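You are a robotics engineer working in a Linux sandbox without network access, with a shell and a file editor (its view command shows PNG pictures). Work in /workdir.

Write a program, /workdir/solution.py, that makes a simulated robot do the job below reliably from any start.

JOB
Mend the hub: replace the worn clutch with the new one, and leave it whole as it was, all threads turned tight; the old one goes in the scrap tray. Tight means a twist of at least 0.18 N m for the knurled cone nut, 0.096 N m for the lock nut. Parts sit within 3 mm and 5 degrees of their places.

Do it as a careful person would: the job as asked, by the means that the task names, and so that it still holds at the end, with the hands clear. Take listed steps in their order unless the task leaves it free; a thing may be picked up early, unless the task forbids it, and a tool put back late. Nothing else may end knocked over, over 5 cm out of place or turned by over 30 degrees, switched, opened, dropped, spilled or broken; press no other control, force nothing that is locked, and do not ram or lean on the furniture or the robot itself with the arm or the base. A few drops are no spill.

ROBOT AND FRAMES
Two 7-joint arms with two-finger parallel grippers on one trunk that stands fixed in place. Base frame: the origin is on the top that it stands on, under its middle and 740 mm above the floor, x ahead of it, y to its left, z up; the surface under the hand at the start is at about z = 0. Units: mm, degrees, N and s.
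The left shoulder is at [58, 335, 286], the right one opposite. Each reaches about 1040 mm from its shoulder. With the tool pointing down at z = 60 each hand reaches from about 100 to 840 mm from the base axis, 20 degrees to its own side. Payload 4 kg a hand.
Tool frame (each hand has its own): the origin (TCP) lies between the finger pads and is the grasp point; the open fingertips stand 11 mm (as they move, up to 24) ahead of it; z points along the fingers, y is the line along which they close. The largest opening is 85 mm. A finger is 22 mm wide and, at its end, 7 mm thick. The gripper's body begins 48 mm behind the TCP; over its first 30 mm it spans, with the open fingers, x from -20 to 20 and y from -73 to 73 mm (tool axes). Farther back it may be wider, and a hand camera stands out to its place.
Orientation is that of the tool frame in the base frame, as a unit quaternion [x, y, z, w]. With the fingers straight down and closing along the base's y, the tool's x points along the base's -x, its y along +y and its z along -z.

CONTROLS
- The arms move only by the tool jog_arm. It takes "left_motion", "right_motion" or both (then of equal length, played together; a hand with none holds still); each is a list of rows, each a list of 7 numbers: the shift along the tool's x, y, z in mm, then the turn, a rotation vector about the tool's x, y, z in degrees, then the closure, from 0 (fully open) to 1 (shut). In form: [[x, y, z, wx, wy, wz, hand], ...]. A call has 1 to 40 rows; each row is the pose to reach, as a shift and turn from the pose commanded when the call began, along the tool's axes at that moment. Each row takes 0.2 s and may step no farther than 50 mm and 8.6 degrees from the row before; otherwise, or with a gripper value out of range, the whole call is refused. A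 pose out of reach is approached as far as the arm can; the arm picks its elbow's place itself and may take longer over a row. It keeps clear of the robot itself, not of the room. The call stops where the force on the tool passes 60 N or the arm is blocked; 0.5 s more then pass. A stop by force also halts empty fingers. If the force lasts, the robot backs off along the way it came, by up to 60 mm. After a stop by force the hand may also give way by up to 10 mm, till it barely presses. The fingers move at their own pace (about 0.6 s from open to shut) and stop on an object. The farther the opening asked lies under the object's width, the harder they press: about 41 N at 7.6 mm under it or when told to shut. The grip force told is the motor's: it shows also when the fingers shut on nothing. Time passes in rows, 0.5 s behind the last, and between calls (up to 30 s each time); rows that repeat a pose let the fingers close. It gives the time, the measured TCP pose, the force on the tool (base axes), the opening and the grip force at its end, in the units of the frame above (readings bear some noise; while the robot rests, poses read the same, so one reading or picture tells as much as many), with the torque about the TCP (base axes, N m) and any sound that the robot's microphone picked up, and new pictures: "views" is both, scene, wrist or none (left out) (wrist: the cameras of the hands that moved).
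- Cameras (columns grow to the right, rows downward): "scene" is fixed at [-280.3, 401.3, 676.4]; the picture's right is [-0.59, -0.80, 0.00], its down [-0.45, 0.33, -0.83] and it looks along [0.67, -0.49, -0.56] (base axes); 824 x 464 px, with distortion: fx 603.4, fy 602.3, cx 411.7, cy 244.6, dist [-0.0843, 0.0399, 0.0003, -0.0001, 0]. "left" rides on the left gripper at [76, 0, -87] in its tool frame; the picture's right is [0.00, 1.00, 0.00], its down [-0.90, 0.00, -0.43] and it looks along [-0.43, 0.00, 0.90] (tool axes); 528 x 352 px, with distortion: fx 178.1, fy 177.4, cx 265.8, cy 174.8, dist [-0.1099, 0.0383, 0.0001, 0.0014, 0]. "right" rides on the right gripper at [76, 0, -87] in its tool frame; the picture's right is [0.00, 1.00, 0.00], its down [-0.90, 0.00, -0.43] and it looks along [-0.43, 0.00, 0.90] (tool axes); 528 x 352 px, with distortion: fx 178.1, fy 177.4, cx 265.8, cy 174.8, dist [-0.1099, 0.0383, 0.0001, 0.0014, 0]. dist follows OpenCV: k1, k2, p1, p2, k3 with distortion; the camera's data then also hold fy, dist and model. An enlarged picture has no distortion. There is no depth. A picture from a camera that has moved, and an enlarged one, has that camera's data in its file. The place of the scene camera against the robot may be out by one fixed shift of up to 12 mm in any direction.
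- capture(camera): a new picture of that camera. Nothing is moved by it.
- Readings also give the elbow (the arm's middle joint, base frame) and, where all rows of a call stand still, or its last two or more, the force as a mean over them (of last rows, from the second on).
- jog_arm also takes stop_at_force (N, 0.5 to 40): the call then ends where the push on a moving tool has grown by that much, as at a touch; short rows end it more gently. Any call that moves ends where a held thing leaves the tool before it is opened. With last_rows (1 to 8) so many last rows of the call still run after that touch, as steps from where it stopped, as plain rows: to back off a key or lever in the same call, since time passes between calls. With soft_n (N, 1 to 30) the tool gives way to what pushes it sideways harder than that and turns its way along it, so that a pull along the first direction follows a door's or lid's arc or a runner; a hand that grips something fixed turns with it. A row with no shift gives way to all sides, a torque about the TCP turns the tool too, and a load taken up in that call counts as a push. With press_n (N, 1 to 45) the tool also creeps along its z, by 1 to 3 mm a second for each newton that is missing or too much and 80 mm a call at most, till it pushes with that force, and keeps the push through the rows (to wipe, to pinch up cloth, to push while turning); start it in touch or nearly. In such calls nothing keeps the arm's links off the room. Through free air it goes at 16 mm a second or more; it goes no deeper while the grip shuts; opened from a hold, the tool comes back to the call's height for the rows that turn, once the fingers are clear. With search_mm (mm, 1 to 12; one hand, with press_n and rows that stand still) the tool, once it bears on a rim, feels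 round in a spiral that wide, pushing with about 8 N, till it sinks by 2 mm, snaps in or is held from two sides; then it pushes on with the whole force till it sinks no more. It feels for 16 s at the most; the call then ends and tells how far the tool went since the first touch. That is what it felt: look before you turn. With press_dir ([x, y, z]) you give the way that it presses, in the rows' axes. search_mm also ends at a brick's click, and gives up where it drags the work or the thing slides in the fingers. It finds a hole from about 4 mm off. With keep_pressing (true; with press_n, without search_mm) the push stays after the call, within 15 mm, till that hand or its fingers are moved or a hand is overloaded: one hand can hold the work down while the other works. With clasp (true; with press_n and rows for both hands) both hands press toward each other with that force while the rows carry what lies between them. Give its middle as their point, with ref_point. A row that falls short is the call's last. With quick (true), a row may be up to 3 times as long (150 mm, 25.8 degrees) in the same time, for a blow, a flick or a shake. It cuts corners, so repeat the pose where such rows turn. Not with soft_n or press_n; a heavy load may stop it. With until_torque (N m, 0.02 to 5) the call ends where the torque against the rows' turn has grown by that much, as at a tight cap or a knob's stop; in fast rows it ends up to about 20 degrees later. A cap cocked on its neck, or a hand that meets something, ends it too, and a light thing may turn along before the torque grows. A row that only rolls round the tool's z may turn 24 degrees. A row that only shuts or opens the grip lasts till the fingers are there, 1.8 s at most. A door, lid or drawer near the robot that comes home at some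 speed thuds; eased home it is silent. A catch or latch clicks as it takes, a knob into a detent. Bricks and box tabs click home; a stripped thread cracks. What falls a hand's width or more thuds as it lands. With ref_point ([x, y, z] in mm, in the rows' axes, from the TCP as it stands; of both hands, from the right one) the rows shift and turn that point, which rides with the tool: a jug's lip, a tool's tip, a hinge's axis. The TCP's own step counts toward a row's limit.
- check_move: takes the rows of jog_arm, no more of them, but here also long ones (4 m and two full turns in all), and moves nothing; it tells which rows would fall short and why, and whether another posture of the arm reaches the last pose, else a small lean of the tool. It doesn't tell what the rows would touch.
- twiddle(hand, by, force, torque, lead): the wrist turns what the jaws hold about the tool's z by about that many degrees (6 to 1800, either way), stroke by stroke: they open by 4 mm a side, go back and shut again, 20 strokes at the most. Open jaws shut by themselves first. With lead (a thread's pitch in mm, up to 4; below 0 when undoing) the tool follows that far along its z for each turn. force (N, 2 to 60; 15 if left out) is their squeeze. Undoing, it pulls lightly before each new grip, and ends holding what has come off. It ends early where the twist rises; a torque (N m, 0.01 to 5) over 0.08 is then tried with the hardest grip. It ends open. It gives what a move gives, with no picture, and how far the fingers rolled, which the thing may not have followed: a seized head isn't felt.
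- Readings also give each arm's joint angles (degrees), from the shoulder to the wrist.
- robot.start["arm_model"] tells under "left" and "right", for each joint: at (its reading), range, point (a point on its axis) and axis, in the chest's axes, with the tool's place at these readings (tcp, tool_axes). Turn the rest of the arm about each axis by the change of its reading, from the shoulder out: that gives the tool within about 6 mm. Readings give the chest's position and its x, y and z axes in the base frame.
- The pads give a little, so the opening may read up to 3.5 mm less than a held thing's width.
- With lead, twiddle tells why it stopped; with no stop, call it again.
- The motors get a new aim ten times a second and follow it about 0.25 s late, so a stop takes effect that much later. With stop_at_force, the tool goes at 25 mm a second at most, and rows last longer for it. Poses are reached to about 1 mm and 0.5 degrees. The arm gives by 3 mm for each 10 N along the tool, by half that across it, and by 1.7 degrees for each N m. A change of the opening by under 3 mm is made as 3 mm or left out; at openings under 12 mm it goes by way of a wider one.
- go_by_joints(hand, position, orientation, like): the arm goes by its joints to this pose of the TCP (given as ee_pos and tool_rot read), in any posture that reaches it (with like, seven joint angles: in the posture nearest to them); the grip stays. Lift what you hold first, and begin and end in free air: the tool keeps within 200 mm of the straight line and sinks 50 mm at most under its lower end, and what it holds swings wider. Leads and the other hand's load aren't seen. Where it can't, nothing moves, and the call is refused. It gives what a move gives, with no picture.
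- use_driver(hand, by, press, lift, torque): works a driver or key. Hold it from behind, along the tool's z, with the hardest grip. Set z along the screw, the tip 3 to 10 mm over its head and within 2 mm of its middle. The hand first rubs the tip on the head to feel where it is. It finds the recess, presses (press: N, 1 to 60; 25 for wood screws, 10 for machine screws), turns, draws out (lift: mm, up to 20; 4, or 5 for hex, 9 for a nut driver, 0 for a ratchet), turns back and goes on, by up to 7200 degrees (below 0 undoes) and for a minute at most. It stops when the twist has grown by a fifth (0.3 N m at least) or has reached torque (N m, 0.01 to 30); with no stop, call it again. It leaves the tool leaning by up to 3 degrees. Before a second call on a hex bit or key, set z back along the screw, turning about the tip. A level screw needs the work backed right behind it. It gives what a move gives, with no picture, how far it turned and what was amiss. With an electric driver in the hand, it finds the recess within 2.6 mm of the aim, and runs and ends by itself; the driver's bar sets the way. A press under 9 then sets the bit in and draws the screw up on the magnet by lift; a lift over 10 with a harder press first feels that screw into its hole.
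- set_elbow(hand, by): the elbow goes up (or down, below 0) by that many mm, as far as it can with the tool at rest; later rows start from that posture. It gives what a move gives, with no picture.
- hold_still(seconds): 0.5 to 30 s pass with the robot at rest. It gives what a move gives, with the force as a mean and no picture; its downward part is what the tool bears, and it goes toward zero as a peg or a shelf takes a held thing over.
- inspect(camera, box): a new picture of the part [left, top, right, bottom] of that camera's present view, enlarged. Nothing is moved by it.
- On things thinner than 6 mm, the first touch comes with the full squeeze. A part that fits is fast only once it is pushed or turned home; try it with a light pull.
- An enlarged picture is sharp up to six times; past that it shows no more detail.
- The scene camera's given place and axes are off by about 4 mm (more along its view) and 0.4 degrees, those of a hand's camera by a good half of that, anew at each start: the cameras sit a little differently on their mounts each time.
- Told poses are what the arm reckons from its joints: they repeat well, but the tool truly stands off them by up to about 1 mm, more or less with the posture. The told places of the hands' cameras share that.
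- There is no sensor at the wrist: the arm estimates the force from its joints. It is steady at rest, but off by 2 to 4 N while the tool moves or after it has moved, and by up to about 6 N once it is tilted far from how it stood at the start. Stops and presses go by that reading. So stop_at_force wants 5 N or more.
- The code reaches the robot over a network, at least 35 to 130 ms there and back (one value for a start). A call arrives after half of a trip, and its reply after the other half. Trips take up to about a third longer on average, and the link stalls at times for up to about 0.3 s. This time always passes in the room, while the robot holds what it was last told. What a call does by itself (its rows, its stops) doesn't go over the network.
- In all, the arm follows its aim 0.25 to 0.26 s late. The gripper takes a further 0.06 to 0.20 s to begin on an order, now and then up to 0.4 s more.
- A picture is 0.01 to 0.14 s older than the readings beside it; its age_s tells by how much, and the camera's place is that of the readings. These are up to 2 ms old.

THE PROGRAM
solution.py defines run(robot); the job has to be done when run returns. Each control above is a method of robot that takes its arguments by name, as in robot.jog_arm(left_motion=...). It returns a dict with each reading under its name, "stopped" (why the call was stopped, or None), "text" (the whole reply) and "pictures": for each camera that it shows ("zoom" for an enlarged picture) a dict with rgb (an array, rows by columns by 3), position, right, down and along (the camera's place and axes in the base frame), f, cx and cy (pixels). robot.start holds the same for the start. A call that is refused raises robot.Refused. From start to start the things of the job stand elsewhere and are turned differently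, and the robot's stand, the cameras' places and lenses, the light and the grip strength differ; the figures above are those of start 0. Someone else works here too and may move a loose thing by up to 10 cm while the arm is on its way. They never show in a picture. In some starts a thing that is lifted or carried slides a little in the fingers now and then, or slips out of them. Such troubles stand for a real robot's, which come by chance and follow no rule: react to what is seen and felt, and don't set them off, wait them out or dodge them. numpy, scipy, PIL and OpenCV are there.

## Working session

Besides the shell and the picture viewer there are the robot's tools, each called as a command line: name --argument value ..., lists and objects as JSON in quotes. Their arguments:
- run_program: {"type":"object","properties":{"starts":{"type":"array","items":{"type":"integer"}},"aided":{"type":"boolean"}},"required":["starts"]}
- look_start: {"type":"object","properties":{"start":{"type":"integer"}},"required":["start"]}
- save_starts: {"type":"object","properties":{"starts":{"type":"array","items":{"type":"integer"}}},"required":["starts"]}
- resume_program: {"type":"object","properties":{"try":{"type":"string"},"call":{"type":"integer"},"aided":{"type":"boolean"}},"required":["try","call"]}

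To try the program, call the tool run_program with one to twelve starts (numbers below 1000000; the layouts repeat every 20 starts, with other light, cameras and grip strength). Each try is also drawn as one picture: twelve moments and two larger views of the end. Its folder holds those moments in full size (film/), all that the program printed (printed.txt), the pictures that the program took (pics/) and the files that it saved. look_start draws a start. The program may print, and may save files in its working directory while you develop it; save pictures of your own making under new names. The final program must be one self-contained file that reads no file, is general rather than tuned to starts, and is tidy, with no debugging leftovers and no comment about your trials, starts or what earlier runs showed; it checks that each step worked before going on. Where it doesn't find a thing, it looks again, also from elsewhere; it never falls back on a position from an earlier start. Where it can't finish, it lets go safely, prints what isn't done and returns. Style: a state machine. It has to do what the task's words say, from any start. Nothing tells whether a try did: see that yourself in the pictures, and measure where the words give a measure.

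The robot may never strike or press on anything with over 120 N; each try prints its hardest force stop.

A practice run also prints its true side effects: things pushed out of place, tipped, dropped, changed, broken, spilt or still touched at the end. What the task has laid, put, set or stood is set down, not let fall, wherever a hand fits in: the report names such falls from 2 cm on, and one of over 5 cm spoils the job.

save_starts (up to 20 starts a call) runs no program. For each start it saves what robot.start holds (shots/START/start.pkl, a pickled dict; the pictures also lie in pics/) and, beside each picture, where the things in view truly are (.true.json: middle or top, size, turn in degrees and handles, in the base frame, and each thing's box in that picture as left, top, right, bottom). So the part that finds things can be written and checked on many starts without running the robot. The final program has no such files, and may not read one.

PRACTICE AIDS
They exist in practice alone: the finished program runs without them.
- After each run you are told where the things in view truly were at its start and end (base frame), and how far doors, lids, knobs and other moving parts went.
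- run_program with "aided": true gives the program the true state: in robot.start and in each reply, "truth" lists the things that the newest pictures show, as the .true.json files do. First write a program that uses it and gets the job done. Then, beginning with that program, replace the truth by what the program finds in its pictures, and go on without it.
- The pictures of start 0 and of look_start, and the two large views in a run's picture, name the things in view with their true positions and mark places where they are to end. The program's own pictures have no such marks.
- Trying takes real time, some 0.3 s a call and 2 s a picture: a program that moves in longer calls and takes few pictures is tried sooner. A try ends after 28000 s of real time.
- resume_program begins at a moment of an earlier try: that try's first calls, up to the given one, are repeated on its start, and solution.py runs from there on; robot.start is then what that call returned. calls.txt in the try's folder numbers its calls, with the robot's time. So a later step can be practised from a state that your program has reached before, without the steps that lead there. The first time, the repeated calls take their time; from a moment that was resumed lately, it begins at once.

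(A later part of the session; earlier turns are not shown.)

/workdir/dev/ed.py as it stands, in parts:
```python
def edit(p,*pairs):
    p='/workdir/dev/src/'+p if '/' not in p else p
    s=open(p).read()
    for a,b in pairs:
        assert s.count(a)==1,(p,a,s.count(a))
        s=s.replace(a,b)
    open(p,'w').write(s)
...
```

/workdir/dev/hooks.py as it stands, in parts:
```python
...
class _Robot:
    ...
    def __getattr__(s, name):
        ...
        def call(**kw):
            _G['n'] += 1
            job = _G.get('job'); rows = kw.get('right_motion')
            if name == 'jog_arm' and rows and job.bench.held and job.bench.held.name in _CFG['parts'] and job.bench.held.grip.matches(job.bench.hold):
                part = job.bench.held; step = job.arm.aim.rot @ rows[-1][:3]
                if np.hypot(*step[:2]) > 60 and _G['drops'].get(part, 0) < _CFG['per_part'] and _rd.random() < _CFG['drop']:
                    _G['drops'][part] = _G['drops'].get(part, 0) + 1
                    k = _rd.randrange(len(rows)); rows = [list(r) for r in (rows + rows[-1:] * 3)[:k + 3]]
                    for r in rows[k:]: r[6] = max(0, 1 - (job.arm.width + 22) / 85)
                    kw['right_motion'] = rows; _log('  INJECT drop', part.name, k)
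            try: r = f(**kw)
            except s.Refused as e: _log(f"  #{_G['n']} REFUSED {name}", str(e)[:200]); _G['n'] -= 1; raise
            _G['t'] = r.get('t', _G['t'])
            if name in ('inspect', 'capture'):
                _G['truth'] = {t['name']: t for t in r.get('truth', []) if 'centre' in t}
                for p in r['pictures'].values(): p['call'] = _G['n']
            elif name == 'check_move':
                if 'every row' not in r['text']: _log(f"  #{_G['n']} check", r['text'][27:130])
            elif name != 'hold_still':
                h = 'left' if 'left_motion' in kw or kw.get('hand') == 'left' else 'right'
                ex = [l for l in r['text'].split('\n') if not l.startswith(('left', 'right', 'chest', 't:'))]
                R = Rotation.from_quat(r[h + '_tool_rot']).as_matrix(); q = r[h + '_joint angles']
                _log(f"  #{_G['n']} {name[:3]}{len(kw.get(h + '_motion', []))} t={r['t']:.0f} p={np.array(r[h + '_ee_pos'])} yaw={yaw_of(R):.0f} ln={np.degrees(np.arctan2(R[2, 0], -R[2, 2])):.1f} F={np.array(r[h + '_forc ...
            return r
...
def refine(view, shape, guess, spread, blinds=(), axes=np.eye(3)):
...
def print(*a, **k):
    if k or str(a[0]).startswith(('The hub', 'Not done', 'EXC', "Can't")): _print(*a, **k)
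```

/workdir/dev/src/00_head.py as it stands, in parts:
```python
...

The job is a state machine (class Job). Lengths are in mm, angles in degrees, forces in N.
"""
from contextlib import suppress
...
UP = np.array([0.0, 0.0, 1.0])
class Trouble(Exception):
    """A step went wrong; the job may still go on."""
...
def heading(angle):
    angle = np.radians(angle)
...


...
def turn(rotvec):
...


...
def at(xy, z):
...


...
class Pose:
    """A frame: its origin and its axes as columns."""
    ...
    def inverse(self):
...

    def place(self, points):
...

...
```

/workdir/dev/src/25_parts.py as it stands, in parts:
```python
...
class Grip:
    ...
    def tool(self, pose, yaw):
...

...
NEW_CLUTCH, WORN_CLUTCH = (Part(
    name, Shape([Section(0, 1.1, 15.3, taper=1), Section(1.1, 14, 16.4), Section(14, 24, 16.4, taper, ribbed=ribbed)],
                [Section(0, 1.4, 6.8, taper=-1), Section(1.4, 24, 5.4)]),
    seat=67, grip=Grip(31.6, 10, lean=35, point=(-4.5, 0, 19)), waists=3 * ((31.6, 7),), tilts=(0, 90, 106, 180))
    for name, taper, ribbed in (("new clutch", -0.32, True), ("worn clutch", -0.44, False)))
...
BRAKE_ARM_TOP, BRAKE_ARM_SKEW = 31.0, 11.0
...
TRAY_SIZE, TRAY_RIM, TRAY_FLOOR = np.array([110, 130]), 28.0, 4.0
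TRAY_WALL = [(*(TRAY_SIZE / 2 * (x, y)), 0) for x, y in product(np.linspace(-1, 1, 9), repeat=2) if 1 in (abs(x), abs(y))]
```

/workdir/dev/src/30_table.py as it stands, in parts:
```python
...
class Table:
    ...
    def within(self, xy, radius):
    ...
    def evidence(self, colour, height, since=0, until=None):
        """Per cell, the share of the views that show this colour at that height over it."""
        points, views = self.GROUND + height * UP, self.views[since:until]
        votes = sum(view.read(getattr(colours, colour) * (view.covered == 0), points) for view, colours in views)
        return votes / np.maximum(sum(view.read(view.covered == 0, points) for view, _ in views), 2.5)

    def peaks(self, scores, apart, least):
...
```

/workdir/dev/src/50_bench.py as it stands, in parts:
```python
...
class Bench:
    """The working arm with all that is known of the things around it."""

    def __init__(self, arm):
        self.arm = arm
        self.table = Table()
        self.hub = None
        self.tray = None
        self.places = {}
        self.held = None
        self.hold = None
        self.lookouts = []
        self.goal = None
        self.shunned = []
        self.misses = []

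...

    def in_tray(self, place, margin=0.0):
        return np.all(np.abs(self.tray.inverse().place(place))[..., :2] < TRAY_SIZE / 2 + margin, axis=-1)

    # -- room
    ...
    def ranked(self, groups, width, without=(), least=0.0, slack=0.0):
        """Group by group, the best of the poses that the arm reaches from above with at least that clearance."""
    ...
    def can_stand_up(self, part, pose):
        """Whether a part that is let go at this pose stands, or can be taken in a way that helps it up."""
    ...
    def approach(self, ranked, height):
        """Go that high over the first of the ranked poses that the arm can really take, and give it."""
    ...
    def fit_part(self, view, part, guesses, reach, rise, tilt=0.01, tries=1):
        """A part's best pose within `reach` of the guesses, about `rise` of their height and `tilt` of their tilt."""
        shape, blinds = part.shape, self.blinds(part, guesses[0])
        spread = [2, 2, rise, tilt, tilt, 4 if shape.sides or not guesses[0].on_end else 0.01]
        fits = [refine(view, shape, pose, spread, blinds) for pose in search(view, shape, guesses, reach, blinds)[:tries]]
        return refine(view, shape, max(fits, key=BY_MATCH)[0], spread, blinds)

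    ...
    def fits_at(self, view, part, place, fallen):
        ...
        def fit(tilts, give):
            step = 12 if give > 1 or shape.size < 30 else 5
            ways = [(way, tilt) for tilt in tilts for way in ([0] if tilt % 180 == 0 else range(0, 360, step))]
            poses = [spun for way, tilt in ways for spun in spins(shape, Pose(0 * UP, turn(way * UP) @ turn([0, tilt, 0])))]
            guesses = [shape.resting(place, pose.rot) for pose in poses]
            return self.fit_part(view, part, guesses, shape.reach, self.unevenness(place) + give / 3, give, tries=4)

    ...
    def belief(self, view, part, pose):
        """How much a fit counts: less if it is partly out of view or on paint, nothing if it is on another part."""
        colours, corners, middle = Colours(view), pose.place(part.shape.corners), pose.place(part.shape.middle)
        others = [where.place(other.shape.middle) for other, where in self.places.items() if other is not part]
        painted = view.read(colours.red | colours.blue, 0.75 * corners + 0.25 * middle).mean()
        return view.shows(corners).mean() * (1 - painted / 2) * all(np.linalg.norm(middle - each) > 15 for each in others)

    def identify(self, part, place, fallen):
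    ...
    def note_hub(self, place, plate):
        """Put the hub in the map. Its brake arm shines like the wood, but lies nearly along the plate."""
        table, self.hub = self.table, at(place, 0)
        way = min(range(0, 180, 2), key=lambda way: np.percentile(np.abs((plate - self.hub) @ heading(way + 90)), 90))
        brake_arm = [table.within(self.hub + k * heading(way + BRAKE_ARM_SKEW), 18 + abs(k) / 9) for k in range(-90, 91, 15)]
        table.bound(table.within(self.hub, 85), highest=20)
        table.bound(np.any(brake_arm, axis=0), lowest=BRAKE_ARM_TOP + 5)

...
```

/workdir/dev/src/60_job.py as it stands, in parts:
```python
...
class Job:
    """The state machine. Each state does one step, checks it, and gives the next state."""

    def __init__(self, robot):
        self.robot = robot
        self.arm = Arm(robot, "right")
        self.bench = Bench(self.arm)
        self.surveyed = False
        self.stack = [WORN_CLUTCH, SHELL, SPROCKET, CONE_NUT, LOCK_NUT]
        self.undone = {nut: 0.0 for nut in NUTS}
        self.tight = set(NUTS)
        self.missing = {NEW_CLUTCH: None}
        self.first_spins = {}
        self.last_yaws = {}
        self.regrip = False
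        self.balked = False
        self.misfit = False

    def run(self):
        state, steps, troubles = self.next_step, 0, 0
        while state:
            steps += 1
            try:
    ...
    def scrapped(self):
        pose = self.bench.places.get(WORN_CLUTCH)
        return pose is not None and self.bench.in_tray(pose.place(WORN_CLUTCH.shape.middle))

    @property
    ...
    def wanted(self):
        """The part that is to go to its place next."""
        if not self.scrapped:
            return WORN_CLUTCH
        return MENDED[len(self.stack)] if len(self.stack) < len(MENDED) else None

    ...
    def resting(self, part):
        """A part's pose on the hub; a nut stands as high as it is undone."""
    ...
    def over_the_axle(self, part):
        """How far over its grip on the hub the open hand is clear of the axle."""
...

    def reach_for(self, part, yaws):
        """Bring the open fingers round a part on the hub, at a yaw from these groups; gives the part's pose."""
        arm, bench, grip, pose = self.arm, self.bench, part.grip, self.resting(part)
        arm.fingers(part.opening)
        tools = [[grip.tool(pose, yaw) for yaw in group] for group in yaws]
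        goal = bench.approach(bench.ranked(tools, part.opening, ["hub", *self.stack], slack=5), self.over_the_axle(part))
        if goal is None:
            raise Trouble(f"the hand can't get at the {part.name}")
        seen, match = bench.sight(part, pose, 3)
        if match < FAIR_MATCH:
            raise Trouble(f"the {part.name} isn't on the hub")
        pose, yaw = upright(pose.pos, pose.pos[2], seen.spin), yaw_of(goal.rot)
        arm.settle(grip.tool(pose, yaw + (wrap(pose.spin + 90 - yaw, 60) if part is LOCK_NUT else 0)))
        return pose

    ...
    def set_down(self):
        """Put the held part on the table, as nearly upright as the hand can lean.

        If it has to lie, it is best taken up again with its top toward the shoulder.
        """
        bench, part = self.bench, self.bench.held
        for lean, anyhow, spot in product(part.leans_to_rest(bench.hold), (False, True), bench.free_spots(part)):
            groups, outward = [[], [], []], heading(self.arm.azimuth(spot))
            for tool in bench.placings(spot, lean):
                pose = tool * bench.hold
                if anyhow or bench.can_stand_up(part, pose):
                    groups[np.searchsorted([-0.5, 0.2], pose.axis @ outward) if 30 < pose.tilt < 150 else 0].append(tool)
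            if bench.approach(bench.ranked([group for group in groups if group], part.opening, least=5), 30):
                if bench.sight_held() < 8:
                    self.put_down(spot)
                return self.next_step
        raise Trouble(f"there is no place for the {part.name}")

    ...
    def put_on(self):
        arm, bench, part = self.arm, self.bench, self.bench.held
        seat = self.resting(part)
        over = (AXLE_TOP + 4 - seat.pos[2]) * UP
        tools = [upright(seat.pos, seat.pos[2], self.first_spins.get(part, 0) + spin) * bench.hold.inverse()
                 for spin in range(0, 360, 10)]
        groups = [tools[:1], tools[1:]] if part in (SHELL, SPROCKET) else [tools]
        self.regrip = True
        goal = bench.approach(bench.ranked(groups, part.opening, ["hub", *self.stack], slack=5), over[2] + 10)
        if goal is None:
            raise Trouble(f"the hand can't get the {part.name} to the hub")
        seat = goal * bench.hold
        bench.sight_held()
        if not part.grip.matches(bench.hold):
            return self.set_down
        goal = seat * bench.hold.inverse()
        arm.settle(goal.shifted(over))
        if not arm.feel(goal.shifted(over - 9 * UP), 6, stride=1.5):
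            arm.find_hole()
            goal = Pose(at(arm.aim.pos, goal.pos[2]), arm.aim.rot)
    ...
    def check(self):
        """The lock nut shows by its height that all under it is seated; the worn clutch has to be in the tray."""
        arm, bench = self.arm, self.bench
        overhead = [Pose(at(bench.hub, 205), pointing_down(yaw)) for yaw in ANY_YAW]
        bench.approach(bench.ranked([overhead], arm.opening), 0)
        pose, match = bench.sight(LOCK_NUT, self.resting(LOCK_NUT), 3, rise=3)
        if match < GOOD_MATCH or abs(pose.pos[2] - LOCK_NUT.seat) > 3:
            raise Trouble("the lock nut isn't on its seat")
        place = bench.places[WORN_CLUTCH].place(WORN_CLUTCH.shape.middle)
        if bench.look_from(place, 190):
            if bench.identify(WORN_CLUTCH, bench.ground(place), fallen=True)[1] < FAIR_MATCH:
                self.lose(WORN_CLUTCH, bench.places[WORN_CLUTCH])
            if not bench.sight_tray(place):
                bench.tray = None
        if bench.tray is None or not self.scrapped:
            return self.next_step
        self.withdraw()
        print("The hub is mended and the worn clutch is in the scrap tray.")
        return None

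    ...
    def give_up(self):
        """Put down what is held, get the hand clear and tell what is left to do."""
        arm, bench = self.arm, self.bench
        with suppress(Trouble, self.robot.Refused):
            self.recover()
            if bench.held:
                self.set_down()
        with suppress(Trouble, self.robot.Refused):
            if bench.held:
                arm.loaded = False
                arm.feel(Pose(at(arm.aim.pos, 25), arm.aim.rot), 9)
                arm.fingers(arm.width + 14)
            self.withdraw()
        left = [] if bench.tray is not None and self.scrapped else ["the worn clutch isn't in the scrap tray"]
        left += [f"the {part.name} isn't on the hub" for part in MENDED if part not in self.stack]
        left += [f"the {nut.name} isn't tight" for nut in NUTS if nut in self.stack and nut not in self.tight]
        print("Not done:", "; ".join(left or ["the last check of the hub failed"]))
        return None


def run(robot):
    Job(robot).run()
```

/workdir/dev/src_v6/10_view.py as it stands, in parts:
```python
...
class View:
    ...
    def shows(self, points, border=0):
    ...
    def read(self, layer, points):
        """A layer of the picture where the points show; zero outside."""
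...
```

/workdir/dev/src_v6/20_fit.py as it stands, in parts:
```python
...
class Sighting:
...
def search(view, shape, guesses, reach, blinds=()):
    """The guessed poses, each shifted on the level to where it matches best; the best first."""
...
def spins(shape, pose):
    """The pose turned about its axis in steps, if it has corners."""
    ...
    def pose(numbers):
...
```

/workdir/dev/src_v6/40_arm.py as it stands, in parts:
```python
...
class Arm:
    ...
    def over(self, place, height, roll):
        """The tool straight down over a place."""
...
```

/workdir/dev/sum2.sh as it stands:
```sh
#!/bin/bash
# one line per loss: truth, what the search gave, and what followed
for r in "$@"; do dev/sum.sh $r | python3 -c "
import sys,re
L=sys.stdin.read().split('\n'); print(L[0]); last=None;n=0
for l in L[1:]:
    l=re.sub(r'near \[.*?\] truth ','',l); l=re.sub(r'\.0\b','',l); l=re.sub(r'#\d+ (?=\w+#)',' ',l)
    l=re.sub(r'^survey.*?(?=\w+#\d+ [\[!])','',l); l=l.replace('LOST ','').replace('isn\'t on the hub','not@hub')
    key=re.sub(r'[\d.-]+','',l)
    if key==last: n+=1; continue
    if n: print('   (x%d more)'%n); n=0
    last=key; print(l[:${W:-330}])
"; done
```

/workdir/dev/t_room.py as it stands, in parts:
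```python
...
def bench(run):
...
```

```bash
cd /workdir; python3 - <<'P'
import sys; sys.path.insert(0,'dev')
from ed import *
edit('00_head.py',
('''The job is a state machine (class Job). Lengths are in mm, angles in degrees, forces in N.
''','''The right arm does the work, guided by its hand camera; the left one is put out of the way.
Parts are found by fitting their known shapes to edges in the pictures, and obstacles by carving
a map out of the space that is seen to be empty. Class Job, at the end, is the state machine.
Lengths are in mm, angles in degrees, forces in N.
'''))
edit('25_parts.py',
('''TRAY_WALL = [(*(TRAY_SIZE / 2 * (x, y)), 0) for x, y in product(np.linspace(-1, 1, 9), repeat=2) if 1 in (abs(x), abs(y))]
''','''TRAY_WALL = [at(TRAY_SIZE / 2 * (x, y), 0) for x, y in product(np.linspace(-1, 1, 9), repeat=2)
             if 1 in (abs(x), abs(y))]
'''))
edit('30_table.py',
('''        points, views = self.GROUND + height * UP, self.views[since:until]
        votes = sum(view.read(getattr(colours, colour) * (view.covered == 0), points) for view, colours in views)
        return votes / np.maximum(sum(view.read(view.covered == 0, points) for view, _ in views), 2.5)
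''','''        points, (votes, count) = self.GROUND + height * UP, np.zeros((2, *self.lowest.shape))
        for view, colours in self.views[since:until]:
            votes += view.read(getattr(colours, colour) * (view.covered == 0), points)
            count += view.read(view.covered == 0, points)
        return votes / np.maximum(count, 2.5)
'''))
edit('50_bench.py',
('''    """The working arm with all that is known of the things around it."""
''','''    """The working arm with all that is known of the things around it.

    places: the poses of the parts that aren't held. hold: the held part's pose in the tool.
    lookouts: the survey's poses with their pictures. goal: the pose that the hand last made for.
    shunned: poses at which the hand had trouble. misses: places where a part wasn't as it seemed.
    """
'''),
('''    def in_tray(self, place, margin=0.0):
        return np.all(np.abs(self.tray.inverse().place(place))[..., :2] < TRAY_SIZE / 2 + margin, axis=-1)
''','''    def in_tray(self, places):
        if self.tray is None:
            return np.zeros(np.shape(places)[:-1], bool)
        return np.all(np.abs(self.tray.inverse().place(places))[..., :2] < TRAY_SIZE / 2, axis=-1)
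'''),
('''        fits = [refine(view, shape, pose, spread, blinds) for pose in search(view, shape, guesses, reach, blinds)[:tries]]
''','''        found = search(view, shape, guesses, reach, blinds)
        fits = [refine(view, shape, pose, spread, blinds) for pose in found[:tries]]
'''),
('''            ways = [(way, tilt) for tilt in tilts for way in ([0] if tilt % 180 == 0 else range(0, 360, step))]
            poses = [spun for way, tilt in ways for spun in spins(shape, Pose(0 * UP, turn(way * UP) @ turn([0, tilt, 0])))]
            guesses = [shape.resting(place, pose.rot) for pose in poses]
''','''            rots = [turn(way * UP) @ turn([0, tilt, 0])
                    for tilt in tilts for way in ([0] if tilt % 180 == 0 else range(0, 360, step))]
            guesses = [shape.resting(place, spun.rot) for rot in rots for spun in spins(shape, Pose(place, rot))]
'''),
('''        return view.shows(corners).mean() * (1 - painted / 2) * all(np.linalg.norm(middle - each) > 15 for each in others)
''','''        alone = all(np.linalg.norm(middle - other) > 15 for other in others)
        return view.shows(corners).mean() * (1 - painted / 2) * alone
'''),
('''        brake_arm = [table.within(self.hub + k * heading(way + BRAKE_ARM_SKEW), 18 + abs(k) / 9) for k in range(-90, 91, 15)]
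''','''        along = heading(way + BRAKE_ARM_SKEW)
        brake_arm = [table.within(self.hub + out * along, 18 + abs(out) / 9) for out in range(-90, 91, 15)]
'''))
edit('60_job.py',
('''    """The state machine. Each state does one step, checks it, and gives the next state."""
''','''    """The state machine. Each state does one step, checks it, and gives the next state.

    next_step picks the state that suits what is known. With no troubles, they come in this order:
        survey, find_hub, measure_hub, find_tray, search_for (the new clutch);
        from the top of the hub down: unscrew (a nut), take_off, and set_down or scrap;
        from the bottom up: pick_up, put_on, screw_on (a nut);
        check.
    A trouble leads to recover, a lost part to retake or search_for, and a dead end to give_up.

    stack: the parts on the axle, from below. undone: how far each nut is turned back from tight.
    missing: the lost parts, each with its last pose. regrip: the held part has to be taken anew.
    balked: it has borne too early once. misfit: the nut on top has to come off again.
    """
'''),
('''        return pose is not None and self.bench.in_tray(pose.place(WORN_CLUTCH.shape.middle))
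''','''        return pose is not None and bool(self.bench.in_tray(pose.place(WORN_CLUTCH.shape.middle)))
'''),
('''        goal = bench.approach(bench.ranked(tools, part.opening, ["hub", *self.stack], slack=5), self.over_the_axle(part))
''','''        goal = self.approach_hub(part, tools, self.over_the_axle(part))
'''),
('''        goal = bench.approach(bench.ranked(groups, part.opening, ["hub", *self.stack], slack=5), over[2] + 10)
        if goal is None:
            raise Trouble(f"the hand can't get the {part.name} to the hub")
''','''        goal = self.approach_hub(part, groups, over[2] + 10)
'''),
('''        if goal is None:
            raise Trouble(f"the hand can't get at the {part.name}")
        seen, match''','''        seen, match'''),
('''    def reach_for(self, part, yaws):
''','''    def approach_hub(self, part, groups, height):
        """Go that high over the best of these poses, at which the hand has a part on the hub; gives that pose."""
        goal = self.bench.approach(self.bench.ranked(groups, part.opening, ["hub", *self.stack], slack=5), height)
        if goal is None:
            raise Trouble(f"the hand can't get at the {part.name}'s seat")
        return goal

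    def reach_for(self, part, yaws):
'''),
('''                if anyhow or bench.can_stand_up(part, pose):
                    groups[np.searchsorted([-0.5, 0.2], pose.axis @ outward) if 30 < pose.tilt < 150 else 0].append(tool)
''','''                rank = np.searchsorted([-0.5, 0.2], pose.axis @ outward) if 30 < pose.tilt < 150 else 0
                if anyhow or bench.can_stand_up(part, pose):
                    groups[rank].append(tool)
'''),
('''        if bench.tray is None or not self.scrapped:
''','''        if not self.scrapped:
'''),
('''[] if bench.tray is not None and self.scrapped else''','''[] if self.scrapped else'''),
('''    Job(robot).run()
''','''    job = Job(robot)
    try:
        job.run()
    except Exception as error:
        print(f"Can't go on: {error!r}.")
        job.give_up()
'''))
edit('/workdir/dev/hooks.py',(''' g={r[h + '_grip_force']:.0f} q3567''',''' g={r[h + '_grip_force']:.0f} tz={r[h + '_torque'][2]:.2f} q3567'''))
P
dev/build.sh dev; awk 'length>120{print FILENAME":"FNR": "length}' dev/src/*.py; cat dev/sum.sh
```

```text
1917 solution.py
#!/bin/bash
# compact story of a run: states, injections, slips, losses, identifications
for r in "$@"; do echo "== $r"; python3 - $r <<'P'
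import sys,re
out=[];last=None;best=None
def flush():
    global best
    if best: out.append(best[1]); best=None
state=None
for l in open(sys.argv[1]+'/log.txt'):
    l=l.rstrip()
    m=re.match(r'STATE (\w+) #(\d+)',l)
    if m:
        flush(); state=m[1]
        if state!='recover': out.append(state[:7]+'#'+m[2])
    elif 'INJECT' in l: out.append('[inj '+l.split('drop ')[1]+']')
    elif 'left the tool' in l: out.append('[SLIP '+re.search(r'p=\[.*?\]',l)[0].replace('  ',' ')+']')
    elif l.startswith('TROUBLE') and 'left the fingers' not in l: out.append('!'+l.split(' ',2)[2]+'!')
    elif 'LOST' in l: out.append('\n  '+re.sub(r'\s+',' ',l))
    elif 'SEE' in l and state=='search_for':
        m=re.search(r'#(\d+) SEE (.*) \w+ m=([\d.-]+) (\[.*?\]) (tilt=\d+)',l); k=m[1]
        if best and best[2]!=k: flush()
        if not best or float(m[3])>best[0]: best=(float(m[3]),f"<#{k} {m[3]} {m[5][5:]}>",k)
    elif 'Traceback' in l or 'REFUSED' in l: out.append(l)
flush()
s=' '.join(out); s=re.sub(r'(\w+#\d+ (![^!]*!) )(\w+#\d+ \2 )+',r'\1... ',s); print(s)
P
done
```

run_program --starts '[103,104,105,106,107,109,110,111,112,117,128,139]'

```text
start 103: the program ran to its end; ended at 851 s after 456 calls; force stops 0; side effects: none; picture: runs/028_start103/film.png
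truly, at the start (base frame, mm): clutch middle [342.0, 27.0, 12.0], turned -126.0 degrees; hub shell middle [210.0, 100.0, 74.0], turned -90.0 degrees; sprocket driver middle [210.0, 100.0, 112.0], turned -90.0 degrees; knurled cone nut middle [210.0, 100.0, 134.0], turned -90.0 degrees; lock nut middle [210.0, 100.0, 145.0], turned -90.0 degrees; scrap tray top [317.0, -136.0, 4.0], turned -105.0 degrees; hub leaflet middle [518.0, 206.0, 133.0], turned -79.0 degrees; scrap tray middle [317.0, -136.0, 14.0], turned -105.0 degrees
truly, at the end (base frame, mm): clutch middle [210.0, 101.0, 79.0], turned 29.0 degrees; hub shell middle [211.0, 100.0, 74.0], turned -90.0 degrees; sprocket driver middle [211.0, 100.0, 112.0], turned -90.0 degrees; knurled cone nut middle [210.0, 100.0, 134.0], turned -125.0 degrees; lock nut middle [210.0, 100.0, 145.0], turned -142.0 degrees; worn clutch middle [317.0, -130.0, 16.0], turned 62.0 degrees; scrap tray top [317.0, -136.0, 4.0], turned -105.0 degrees; scrap tray middle [317.0, -136.0, 14.0], turned -105.0 degrees
The hub is mended and the worn clutch is in the scrap tray.

start 104: the program ran to its end; ended at 971 s after 501 calls; force stops 0; side effects: none; picture: runs/028_start104/film.png
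truly, at the start (base frame, mm): clutch middle [3.0, 120.0, 12.0], turned 82.0 degrees; hub shell middle [110.0, 100.0, 74.0], turned -90.0 degrees; sprocket driver middle [110.0, 100.0, 112.0], turned -90.0 degrees; knurled cone nut middle [110.0, 100.0, 134.0], turned -90.0 degrees; lock nut middle [110.0, 100.0, 145.0], turned -90.0 degrees; scrap tray top [243.0, -248.0, 4.0], turned -93.0 degrees; hub leaflet middle [407.0, 98.0, 133.0], turned -90.0 degrees; scrap tray middle [243.0, -248.0, 14.0], turned -93.0 degrees; game leaflet middle [676.0, 0.0, 133.0], turned 90.0 degrees
truly, at the end (base frame, mm): clutch middle [110.0, 101.0, 79.0], turned 72.0 degrees; hub shell middle [110.0, 101.0, 74.0], turned -115.0 degrees; sprocket driver middle [110.0, 101.0, 112.0], turned -91.0 degrees; knurled cone nut middle [110.0, 100.0, 134.0], turned 147.0 degrees; lock nut middle [110.0, 100.0, 145.0], turned 119.0 degrees; worn clutch middle [245.0, -245.0, 16.0], turned -58.0 degrees; scrap tray top [243.0, -248.0, 4.0], turned -92.0 degrees; scrap tray middle [243.0, -248.0, 14.0], turned -92.0 degrees; pump valve middle [200.0, -575.0, 36.0], turned -90.0 degrees; shampoo button middle [136.0, -560.0, 18.0], turned -90.0 degrees; pump valve middle [200.0, -630.0, 36.0], turned -90.0 degrees; dispenser leaflet middle [419.0, -620.0, 133.0], turned -90.0 degrees; pump holder middle [200.0, -630.0, 22.0], turned 0.0 degrees
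The hub is mended and the worn clutch is in the scrap tray.

start 105: the program ran to its end; ended at 896 s after 455 calls; force stops 0; side effects: none; picture: runs/028_start105/film.png
truly, at the start (base frame, mm): clutch middle [99.0, -25.0, 12.0], turned -141.0 degrees; hub shell middle [210.0, 50.0, 74.0], turned -90.0 degrees; sprocket driver middle [210.0, 50.0, 112.0], turned -90.0 degrees; knurled cone nut middle [210.0, 50.0, 134.0], turned -90.0 degrees; lock nut middle [210.0, 50.0, 145.0], turned -90.0 degrees; scrap tray top [214.0, -164.0, 4.0], turned 119.0 degrees; hub leaflet middle [467.0, 143.0, 133.0], turned -84.0 degrees; scrap tray middle [214.0, -164.0, 14.0], turned 119.0 degrees
truly, at the end (base frame, mm): clutch middle [209.0, 50.0, 79.0], turned -77.0 degrees; hub shell middle [210.0, 50.0, 74.0], turned -92.0 degrees; sprocket driver middle [210.0, 50.0, 112.0], turned -90.0 degrees; knurled cone nut middle [210.0, 50.0, 134.0], turned 110.0 degrees; lock nut middle [210.0, 50.0, 145.0], turned 150.0 degrees; worn clutch middle [214.0, -164.0, 16.0], turned 51.0 degrees; scrap tray top [214.0, -164.0, 4.0], turned 119.0 degrees; scrap tray middle [214.0, -164.0, 14.0], turned 119.0 degrees
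The hub is mended and the worn clutch is in the scrap tray.

start 106: the program ran to its end; ended at 735 s after 400 calls; force stops 0; side effects: none; picture: runs/028_start106/film.png
truly, at the start (base frame, mm): clutch middle [368.0, 107.0, 12.0], turned 12.0 degrees; hub shell middle [210.0, 100.0, 74.0], turned -90.0 degrees; sprocket driver middle [210.0, 100.0, 112.0], turned -90.0 degrees; knurled cone nut middle [210.0, 100.0, 134.0], turned -90.0 degrees; lock nut middle [210.0, 100.0, 145.0], turned -90.0 degrees; scrap tray top [430.0, -234.0, 4.0], turned -61.0 degrees; hub leaflet middle [547.0, 157.0, 133.0], turned -86.0 degrees; scrap tray middle [430.0, -234.0, 14.0], turned -61.0 degrees
truly, at the end (base frame, mm): clutch middle [209.0, 100.0, 79.0], turned 60.0 degrees; hub shell middle [210.0, 100.0, 74.0], turned -91.0 degrees; sprocket driver middle [210.0, 100.0, 112.0], turned -90.0 degrees; knurled cone nut middle [210.0, 100.0, 134.0], turned 131.0 degrees; lock nut middle [210.0, 100.0, 145.0], turned 129.0 degrees; worn clutch middle [435.0, -234.0, 16.0], turned -123.0 degrees; scrap tray top [430.0, -234.0, 4.0], turned -61.0 degrees; scrap tray middle [430.0, -234.0, 14.0], turned -61.0 degrees; pump valve middle [300.0, -575.0, 36.0], turned -90.0 degrees; dispenser leaflet middle [519.0, -620.0, 133.0], turned -90.0 degrees; shampoo button middle [236.0, -560.0, 18.0], turned -90.0 degrees
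The hub is mended and the worn clutch is in the scrap tray.

start 107: the program ran to its end; ended at 818 s after 430 calls; force stops 0; side effects: none; picture: runs/028_start107/film.png
truly, at the start (base frame, mm): clutch middle [426.0, 210.0, 12.0], turned -174.0 degrees; hub shell middle [450.0, 90.0, 74.0], turned 180.0 degrees; sprocket driver middle [450.0, 90.0, 112.0], turned 180.0 degrees; knurled cone nut middle [450.0, 90.0, 134.0], turned 180.0 degrees; lock nut middle [450.0, 90.0, 145.0], turned 180.0 degrees; scrap tray top [100.0, -127.0, 4.0], turned 172.0 degrees; hub leaflet middle [533.0, -178.0, 133.0], turned 173.0 degrees
truly, at the end (base frame, mm): clutch middle [451.0, 90.0, 79.0], turned 179.0 degrees; hub shell middle [450.0, 89.0, 74.0], turned -179.0 degrees; sprocket driver middle [450.0, 90.0, 112.0], turned 180.0 degrees; knurled cone nut middle [450.0, 90.0, 134.0], turned 24.0 degrees; lock nut middle [450.0, 90.0, 145.0], turned 70.0 degrees; worn clutch middle [101.0, -128.0, 16.0], turned 114.0 degrees; scrap tray top [100.0, -127.0, 4.0], turned 172.0 degrees; scrap tray middle [100.0, -127.0, 14.0], turned 172.0 degrees; game leaflet middle [350.0, -476.0, 133.0], turned 0.0 degrees
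The hub is mended and the worn clutch is in the scrap tray.

start 109: the program ran to its end; ended at 1929 s after 1676 calls; force stops 0; side effects: none; picture: runs/028_start109/film.png
truly, at the start (base frame, mm): clutch middle [223.0, -26.0, 12.0], turned 132.0 degrees; hub shell middle [210.0, 100.0, 74.0], turned -90.0 degrees; sprocket driver middle [210.0, 100.0, 112.0], turned -90.0 degrees; knurled cone nut middle [210.0, 100.0, 134.0], turned -90.0 degrees; lock nut middle [210.0, 100.0, 145.0], turned -90.0 degrees; scrap tray top [258.0, -286.0, 4.0], turned -81.0 degrees; hub leaflet middle [464.0, 97.0, 133.0], turned -108.0 degrees; scrap tray middle [258.0, -286.0, 14.0], turned -81.0 degrees
truly, at the end (base frame, mm): brake sleeve middle [210.0, 100.0, 56.0], turned -90.0 degrees; clutch middle [129.0, 101.0, 12.0], turned 107.0 degrees; hub shell middle [250.0, -89.0, 37.0], turned -120.0 degrees; sprocket driver middle [530.0, -259.0, 16.0], turned -150.0 degrees; knurled cone nut middle [410.0, -239.0, 6.0], turned 76.0 degrees; lock nut middle [109.0, 150.0, 5.0], turned -59.0 degrees; worn clutch middle [258.0, -285.0, 16.0], turned -56.0 degrees; scrap tray top [258.0, -286.0, 4.0], turned -81.0 degrees; hub leaflet middle [464.0, 97.0, 133.0], turned -108.0 degrees
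Not done: the new clutch isn't on the hub; the shell isn't on the hub; the sprocket isn't on the hub; the cone nut isn't on the hub; the lock nut isn't on the hub

start 110: the program ran to its end; ended at 776 s after 421 calls; force stops 0; side effects: none; picture: runs/028_start110/film.png
truly, at the start (base frame, mm): clutch middle [292.0, 28.0, 12.0], turned -37.0 degrees; hub shell middle [210.0, 0.0, 74.0], turned -90.0 degrees; sprocket driver middle [210.0, 0.0, 112.0], turned -90.0 degrees; knurled cone nut middle [210.0, 0.0, 134.0], turned -90.0 degrees; lock nut middle [210.0, 0.0, 145.0], turned -90.0 degrees; scrap tray top [334.0, -187.0, 4.0], turned 108.0 degrees; hub leaflet middle [475.0, 141.0, 133.0], turned -89.0 degrees; scrap tray middle [334.0, -187.0, 14.0], turned 108.0 degrees
truly, at the end (base frame, mm): clutch middle [211.0, 0.0, 79.0], turned -28.0 degrees; hub shell middle [210.0, 0.0, 74.0], turned -89.0 degrees; sprocket driver middle [210.0, 0.0, 112.0], turned -90.0 degrees; knurled cone nut middle [210.0, 0.0, 134.0], turned 163.0 degrees; lock nut middle [210.0, 0.0, 145.0], turned 150.0 degrees; worn clutch middle [341.0, -184.0, 16.0], turned -86.0 degrees; scrap tray top [334.0, -187.0, 4.0], turned 108.0 degrees; scrap tray middle [334.0, -187.0, 14.0], turned 108.0 degrees
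The hub is mended and the worn clutch is in the scrap tray.

start 111: the program ran to its end; ended at 823 s after 413 calls; force stops 0; side effects: none; picture: runs/028_start111/film.png
truly, at the start (base frame, mm): clutch middle [166.0, -62.0, 12.0], turned -140.0 degrees; hub shell middle [160.0, 100.0, 74.0], turned -90.0 degrees; sprocket driver middle [160.0, 100.0, 112.0], turned -90.0 degrees; knurled cone nut middle [160.0, 100.0, 134.0], turned -90.0 degrees; lock nut middle [160.0, 100.0, 145.0], turned -90.0 degrees; scrap tray top [201.0, -252.0, 4.0], turned -81.0 degrees; hub leaflet middle [438.0, 129.0, 133.0], turned -99.0 degrees; scrap tray middle [201.0, -252.0, 14.0], turned -81.0 degrees
truly, at the end (base frame, mm): clutch middle [161.0, 100.0, 79.0], turned -141.0 degrees; hub shell middle [160.0, 100.0, 74.0], turned -90.0 degrees; sprocket driver middle [160.0, 101.0, 112.0], turned -90.0 degrees; knurled cone nut middle [160.0, 100.0, 134.0], turned 115.0 degrees; lock nut middle [160.0, 100.0, 145.0], turned 160.0 degrees; worn clutch middle [203.0, -251.0, 16.0], turned 31.0 degrees; scrap tray top [201.0, -252.0, 4.0], turned -81.0 degrees; scrap tray middle [201.0, -252.0, 14.0], turned -81.0 degrees
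The hub is mended and the worn clutch is in the scrap tray.

start 112: the program ran to its end; ended at 824 s after 417 calls; force stops 0; side effects: none; picture: runs/028_start112/film.png
truly, at the start (base frame, mm): clutch middle [299.0, 56.0, 12.0], turned 139.0 degrees; hub shell middle [210.0, 50.0, 74.0], turned -90.0 degrees; sprocket driver middle [210.0, 50.0, 112.0], turned -90.0 degrees; knurled cone nut middle [210.0, 50.0, 134.0], turned -90.0 degrees; lock nut middle [210.0, 50.0, 145.0], turned -90.0 degrees; scrap tray top [322.0, -371.0, 4.0], turned -54.0 degrees; hub leaflet middle [490.0, 29.0, 133.0], turned -104.0 degrees
truly, at the end (base frame, mm): clutch middle [210.0, 49.0, 79.0], turned 159.0 degrees; hub shell middle [210.0, 49.0, 74.0], turned -92.0 degrees; sprocket driver middle [210.0, 49.0, 112.0], turned -90.0 degrees; knurled cone nut middle [210.0, 50.0, 134.0], turned 119.0 degrees; lock nut middle [210.0, 50.0, 145.0], turned 160.0 degrees; worn clutch middle [324.0, -373.0, 16.0], turned -115.0 degrees; scrap tray top [322.0, -371.0, 4.0], turned -54.0 degrees; scrap tray middle [322.0, -371.0, 14.0], turned -54.0 degrees; pump valve middle [300.0, -625.0, 36.0], turned -90.0 degrees; shampoo button middle [236.0, -610.0, 18.0], turned -90.0 degrees; pump valve middle [300.0, -680.0, 36.0], turned -90.0 degrees; pump holder middle [300.0, -680.0, 22.0], turned 0.0 degrees; body wash button middle [236.0, -690.0, 18.0], turned -90.0 degrees; dispenser leaflet middle [519.0, -670.0, 133.0], turned -90.0 degrees; locking bar middle [186.0, -690.0, 9.0], turned -90.0 degrees
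The hub is mended and the worn clutch is in the scrap tray.

start 117: the program ran to its end; ended at 779 s after 415 calls; force stops 0; side effects: none; picture: runs/028_start117/film.png
truly, at the start (base frame, mm): clutch middle [90.0, -49.0, 12.0], turned 13.0 degrees; hub shell middle [160.0, 100.0, 74.0], turned -90.0 degrees; sprocket driver middle [160.0, 100.0, 112.0], turned -90.0 degrees; knurled cone nut middle [160.0, 100.0, 134.0], turned -90.0 degrees; lock nut middle [160.0, 100.0, 145.0], turned -90.0 degrees; scrap tray top [290.0, -284.0, 4.0], turned -83.0 degrees; hub leaflet middle [439.0, 225.0, 133.0], turned -89.0 degrees; scrap tray middle [290.0, -284.0, 14.0], turned -83.0 degrees
truly, at the end (base frame, mm): clutch middle [160.0, 101.0, 79.0], turned 7.0 degrees; hub shell middle [161.0, 100.0, 74.0], turned -89.0 degrees; sprocket driver middle [160.0, 101.0, 112.0], turned -90.0 degrees; knurled cone nut middle [160.0, 100.0, 134.0], turned 152.0 degrees; lock nut middle [160.0, 100.0, 145.0], turned 140.0 degrees; worn clutch middle [296.0, -283.0, 16.0], turned -92.0 degrees; scrap tray top [290.0, -284.0, 4.0], turned -83.0 degrees; scrap tray middle [290.0, -284.0, 14.0], turned -83.0 degrees; pump valve middle [250.0, -575.0, 36.0], turned -90.0 degrees; shampoo button middle [186.0, -560.0, 18.0], turned -90.0 degrees; pump valve middle [250.0, -630.0, 36.0], turned -90.0 degrees; pump holder middle [250.0, -630.0, 22.0], turned 0.0 degrees; dispenser leaflet middle [469.0, -620.0, 133.0], turned -90.0 degrees; body wash button middle [186.0, -640.0, 18.0], turned -90.0 degrees
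The hub is mended and the worn clutch is in the scrap tray.

start 128: the program ran to its end; ended at 877 s after 435 calls; force stops 0; side effects: none; picture: runs/028_start128/film.png
truly, at the start (base frame, mm): clutch middle [256.0, -4.0, 12.0], turned 178.0 degrees; hub shell middle [160.0, 150.0, 74.0], turned -90.0 degrees; sprocket driver middle [160.0, 150.0, 112.0], turned -90.0 degrees; knurled cone nut middle [160.0, 150.0, 134.0], turned -90.0 degrees; lock nut middle [160.0, 150.0, 145.0], turned -90.0 degrees; scrap tray top [396.0, -165.0, 4.0], turned -129.0 degrees; hub leaflet middle [431.0, 242.0, 133.0], turned -93.0 degrees; scrap tray middle [396.0, -165.0, 14.0], turned -129.0 degrees; game leaflet middle [726.0, 50.0, 133.0], turned 90.0 degrees
truly, at the end (base frame, mm): clutch middle [160.0, 150.0, 79.0], turned -148.0 degrees; hub shell middle [160.0, 150.0, 74.0], turned -95.0 degrees; sprocket driver middle [160.0, 150.0, 112.0], turned 140.0 degrees; knurled cone nut middle [160.0, 150.0, 134.0], turned 119.0 degrees; lock nut middle [160.0, 150.0, 145.0], turned 149.0 degrees; worn clutch middle [396.0, -161.0, 16.0], turned -151.0 degrees; scrap tray top [396.0, -165.0, 4.0], turned -129.0 degrees; scrap tray middle [396.0, -165.0, 14.0], turned -129.0 degrees; pump valve middle [250.0, -525.0, 36.0], turned -90.0 degrees; dispenser leaflet middle [469.0, -570.0, 133.0], turned -90.0 degrees
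The hub is mended and the worn clutch is in the scrap tray.

start 139: the program ran to its end; ended at 786 s after 404 calls; force stops 0; side effects: none; picture: runs/028_start139/film.png
truly, at the start (base frame, mm): clutch middle [275.0, 36.0, 12.0], turned -159.0 degrees; hub shell middle [160.0, 150.0, 74.0], turned -90.0 degrees; sprocket driver middle [160.0, 150.0, 112.0], turned -90.0 degrees; knurled cone nut middle [160.0, 150.0, 134.0], turned -90.0 degrees; lock nut middle [160.0, 150.0, 145.0], turned -90.0 degrees; scrap tray top [242.0, -174.0, 4.0], turned -80.0 degrees; hub leaflet middle [426.0, 311.0, 133.0], turned -74.0 degrees; scrap tray middle [242.0, -174.0, 14.0], turned -80.0 degrees; game leaflet middle [726.0, 50.0, 133.0], turned 90.0 degrees
truly, at the end (base frame, mm): clutch middle [159.0, 150.0, 79.0], turned -169.0 degrees; hub shell middle [160.0, 151.0, 74.0], turned -86.0 degrees; sprocket driver middle [159.0, 151.0, 112.0], turned -90.0 degrees; knurled cone nut middle [160.0, 150.0, 134.0], turned 113.0 degrees; lock nut middle [160.0, 150.0, 145.0], turned 150.0 degrees; worn clutch middle [240.0, -179.0, 16.0], turned 34.0 degrees; scrap tray top [242.0, -174.0, 4.0], turned -80.0 degrees; scrap tray middle [242.0, -174.0, 14.0], turned -80.0 degrees; pump valve middle [250.0, -525.0, 36.0], turned -90.0 degrees; pump valve middle [250.0, -580.0, 36.0], turned -90.0 degrees
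The hub is mended and the worn clutch is in the scrap tray.
```

```bash
cd /workdir; W=1500 dev/sum2.sh runs/028_start109; W=260 dev/sum2.sh runs/028_start1{03,04,05,06,07,10,11,12,17,28,39} | grep -v '^$'; grep -c "leant\|blocked" runs/028*/log.txt | tr '\n' ' '
```

```text
== runs/028_start109
survey find_hu measure find_tr search_#43 <#49 0.13 0> <#56 0.57 0> unscrew take_of set_dow unscrew take_of set_dow take_of set_dow take_of set_dow take_of scrap pick_up set_dow pick_up set_dow pick_up set_dow pick_up set_dow pick_up set_dow pick_up set_dow pick_up set_dow pick_up set_dow pick_up set_dow pick_up set_dow pick_up set_dow pick_up set_dow pick_up set_dow pick_up set_dow pick_up set_dow pick_up set_dow pick_up set_dow pick_up set_dow pick_up set_dow pick_up set_dow pick_up set_dow pick_up set_dow pick_up set_dow pick_up set_dow pick_up set_dow pick_up set_dow pick_up set_dow pick_up set_dow pick_up set_dow pick_up set_dow pick_up set_dow pick_up set_dow pick_up set_dow pick_up set_dow pick_up set_dow pick_up set_dow pick_up set_dow pick_up set_dow pick_up set_dow pick_up set_dow pick_up set_dow pick_up set_dow pick_up set_dow pick_up set_dow pick_up set_dow pick_up set_dow pick_up set_dow pick_up set_dow pick_up set_dow pick_up set_dow pick_up set_dow pick_up set_dow pick_up set_dow pick_up set_dow pick_up set_dow pick_up set_dow pick_up set_dow pick_up set_dow pick_up set_dow pick_up set_dow pick_up set_dow pick_up set_dow pick_up set_dow pick_up set_dow pick_up set_dow pick_up set_dow pick_up give_up set_dow#1664

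== runs/028_start103
pick_up#199 !the fingers missed the new clutch! search_#212 <#217 0.05 90> <#245 0.51 0> pick_up put_on pick_up put_on pick_up put_on pick_up put_on screw_o pick_up put_on screw_o check#442
== runs/028_start104
pick_up#267 !the fingers missed the shell! search_#282 <#289 0.20 40> <#314 0.73 0> pick_up put_on pick_up put_on pick_up put_on screw_o pick_up put_on screw_o check#486
== runs/028_start105
survey find_hu measure find_tr search_#43 <#50 0.06 0> <#57 0.13 0> <#65 0.55 0> unscrew take_of set_dow unscrew take_of set_dow take_of set_dow take_of set_dow take_of scrap pick_up set_dow pick_up put_on pick_up put_on pick_up put_on pick_up put_on screw_o p
== runs/028_start106
survey find_hu measure find_tr search_#43 <#48 0.57 0> unscrew take_of set_dow unscrew take_of set_dow take_of set_dow take_of set_dow take_of scrap pick_up put_on pick_up put_on pick_up put_on pick_up put_on screw_o pick_up put_on screw_o check#386
== runs/028_start107
scrap#195 !the right arm stopped short: stopped in row 5 (right hand): the arm was blocked; the commanded pose is now the measured one! scrap pick_up put_on pick_up put_on pick_up put_on pick_up put_on screw_o pick_up put_on screw_o check#415
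== runs/028_start110
survey find_hu measure find_tr search_#43 <#49 0.08 0> <#56 0.12 0> <#60 0.03 0> <#65 0.53 0> unscrew take_of set_dow unscrew take_of set_dow take_of set_dow take_of set_dow take_of scrap pick_up put_on pick_up put_on pick_up put_on pick_up put_on screw_o pick
== runs/028_start111
survey find_hu measure find_tr search_#43 <#48 0.53 0> unscrew take_of set_dow unscrew take_of set_dow take_of set_dow take_of set_dow take_of scrap pick_up put_on pick_up put_on pick_up put_on pick_up put_on screw_o pick_up put_on screw_o check#397
== runs/028_start112
survey find_hu measure find_tr search_#43 <#49 0.13 0> <#56 0.59 0> unscrew take_of set_dow unscrew take_of set_dow take_of set_dow take_of set_dow take_of scrap pick_up put_on pick_up put_on pick_up put_on pick_up put_on screw_o pick_up put_on screw_o check#4
== runs/028_start117
survey find_hu measure find_tr search_#43 <#49 0.12 0> <#56 0.55 0> unscrew take_of set_dow unscrew take_of set_dow take_of set_dow take_of set_dow take_of scrap pick_up put_on pick_up put_on pick_up put_on pick_up put_on screw_o pick_up put_on screw_o check#4
== runs/028_start128
set_dow#139 [SLIP p=[232.5 91.3 216.5]] take_of#145 !the sprocket not@hub! search_#154 <#159 0.13 61> <#183 0.73 0> take_of set_dow take_of scrap pick_up put_on pick_up put_on pick_up put_on pick_up put_on screw_o pick_up put_on screw_o check#421
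== runs/028_start139
survey find_hu measure find_tr search_#43 <#48 0.52 0> unscrew take_of set_dow unscrew take_of set_dow take_of set_dow take_of set_dow take_of scrap pick_up put_on pick_up put_on pick_up put_on pick_up put_on screw_o pick_up put_on screw_o check#390
runs/028_start103/log.txt:0 runs/028_start104/log.txt:0 runs/028_start105/log.txt:0 runs/028_start106/log.txt:0 runs/028_start107/log.txt:2 runs/028_start109/log.txt:0 runs/028_start110/log.txt:0 runs/028_start111/log.txt:0 runs/028_start112/log.txt:0 runs/028_start117/log.txt:0 runs/028_start128/log.txt:0 runs/028_start139/log.txt:0 
```

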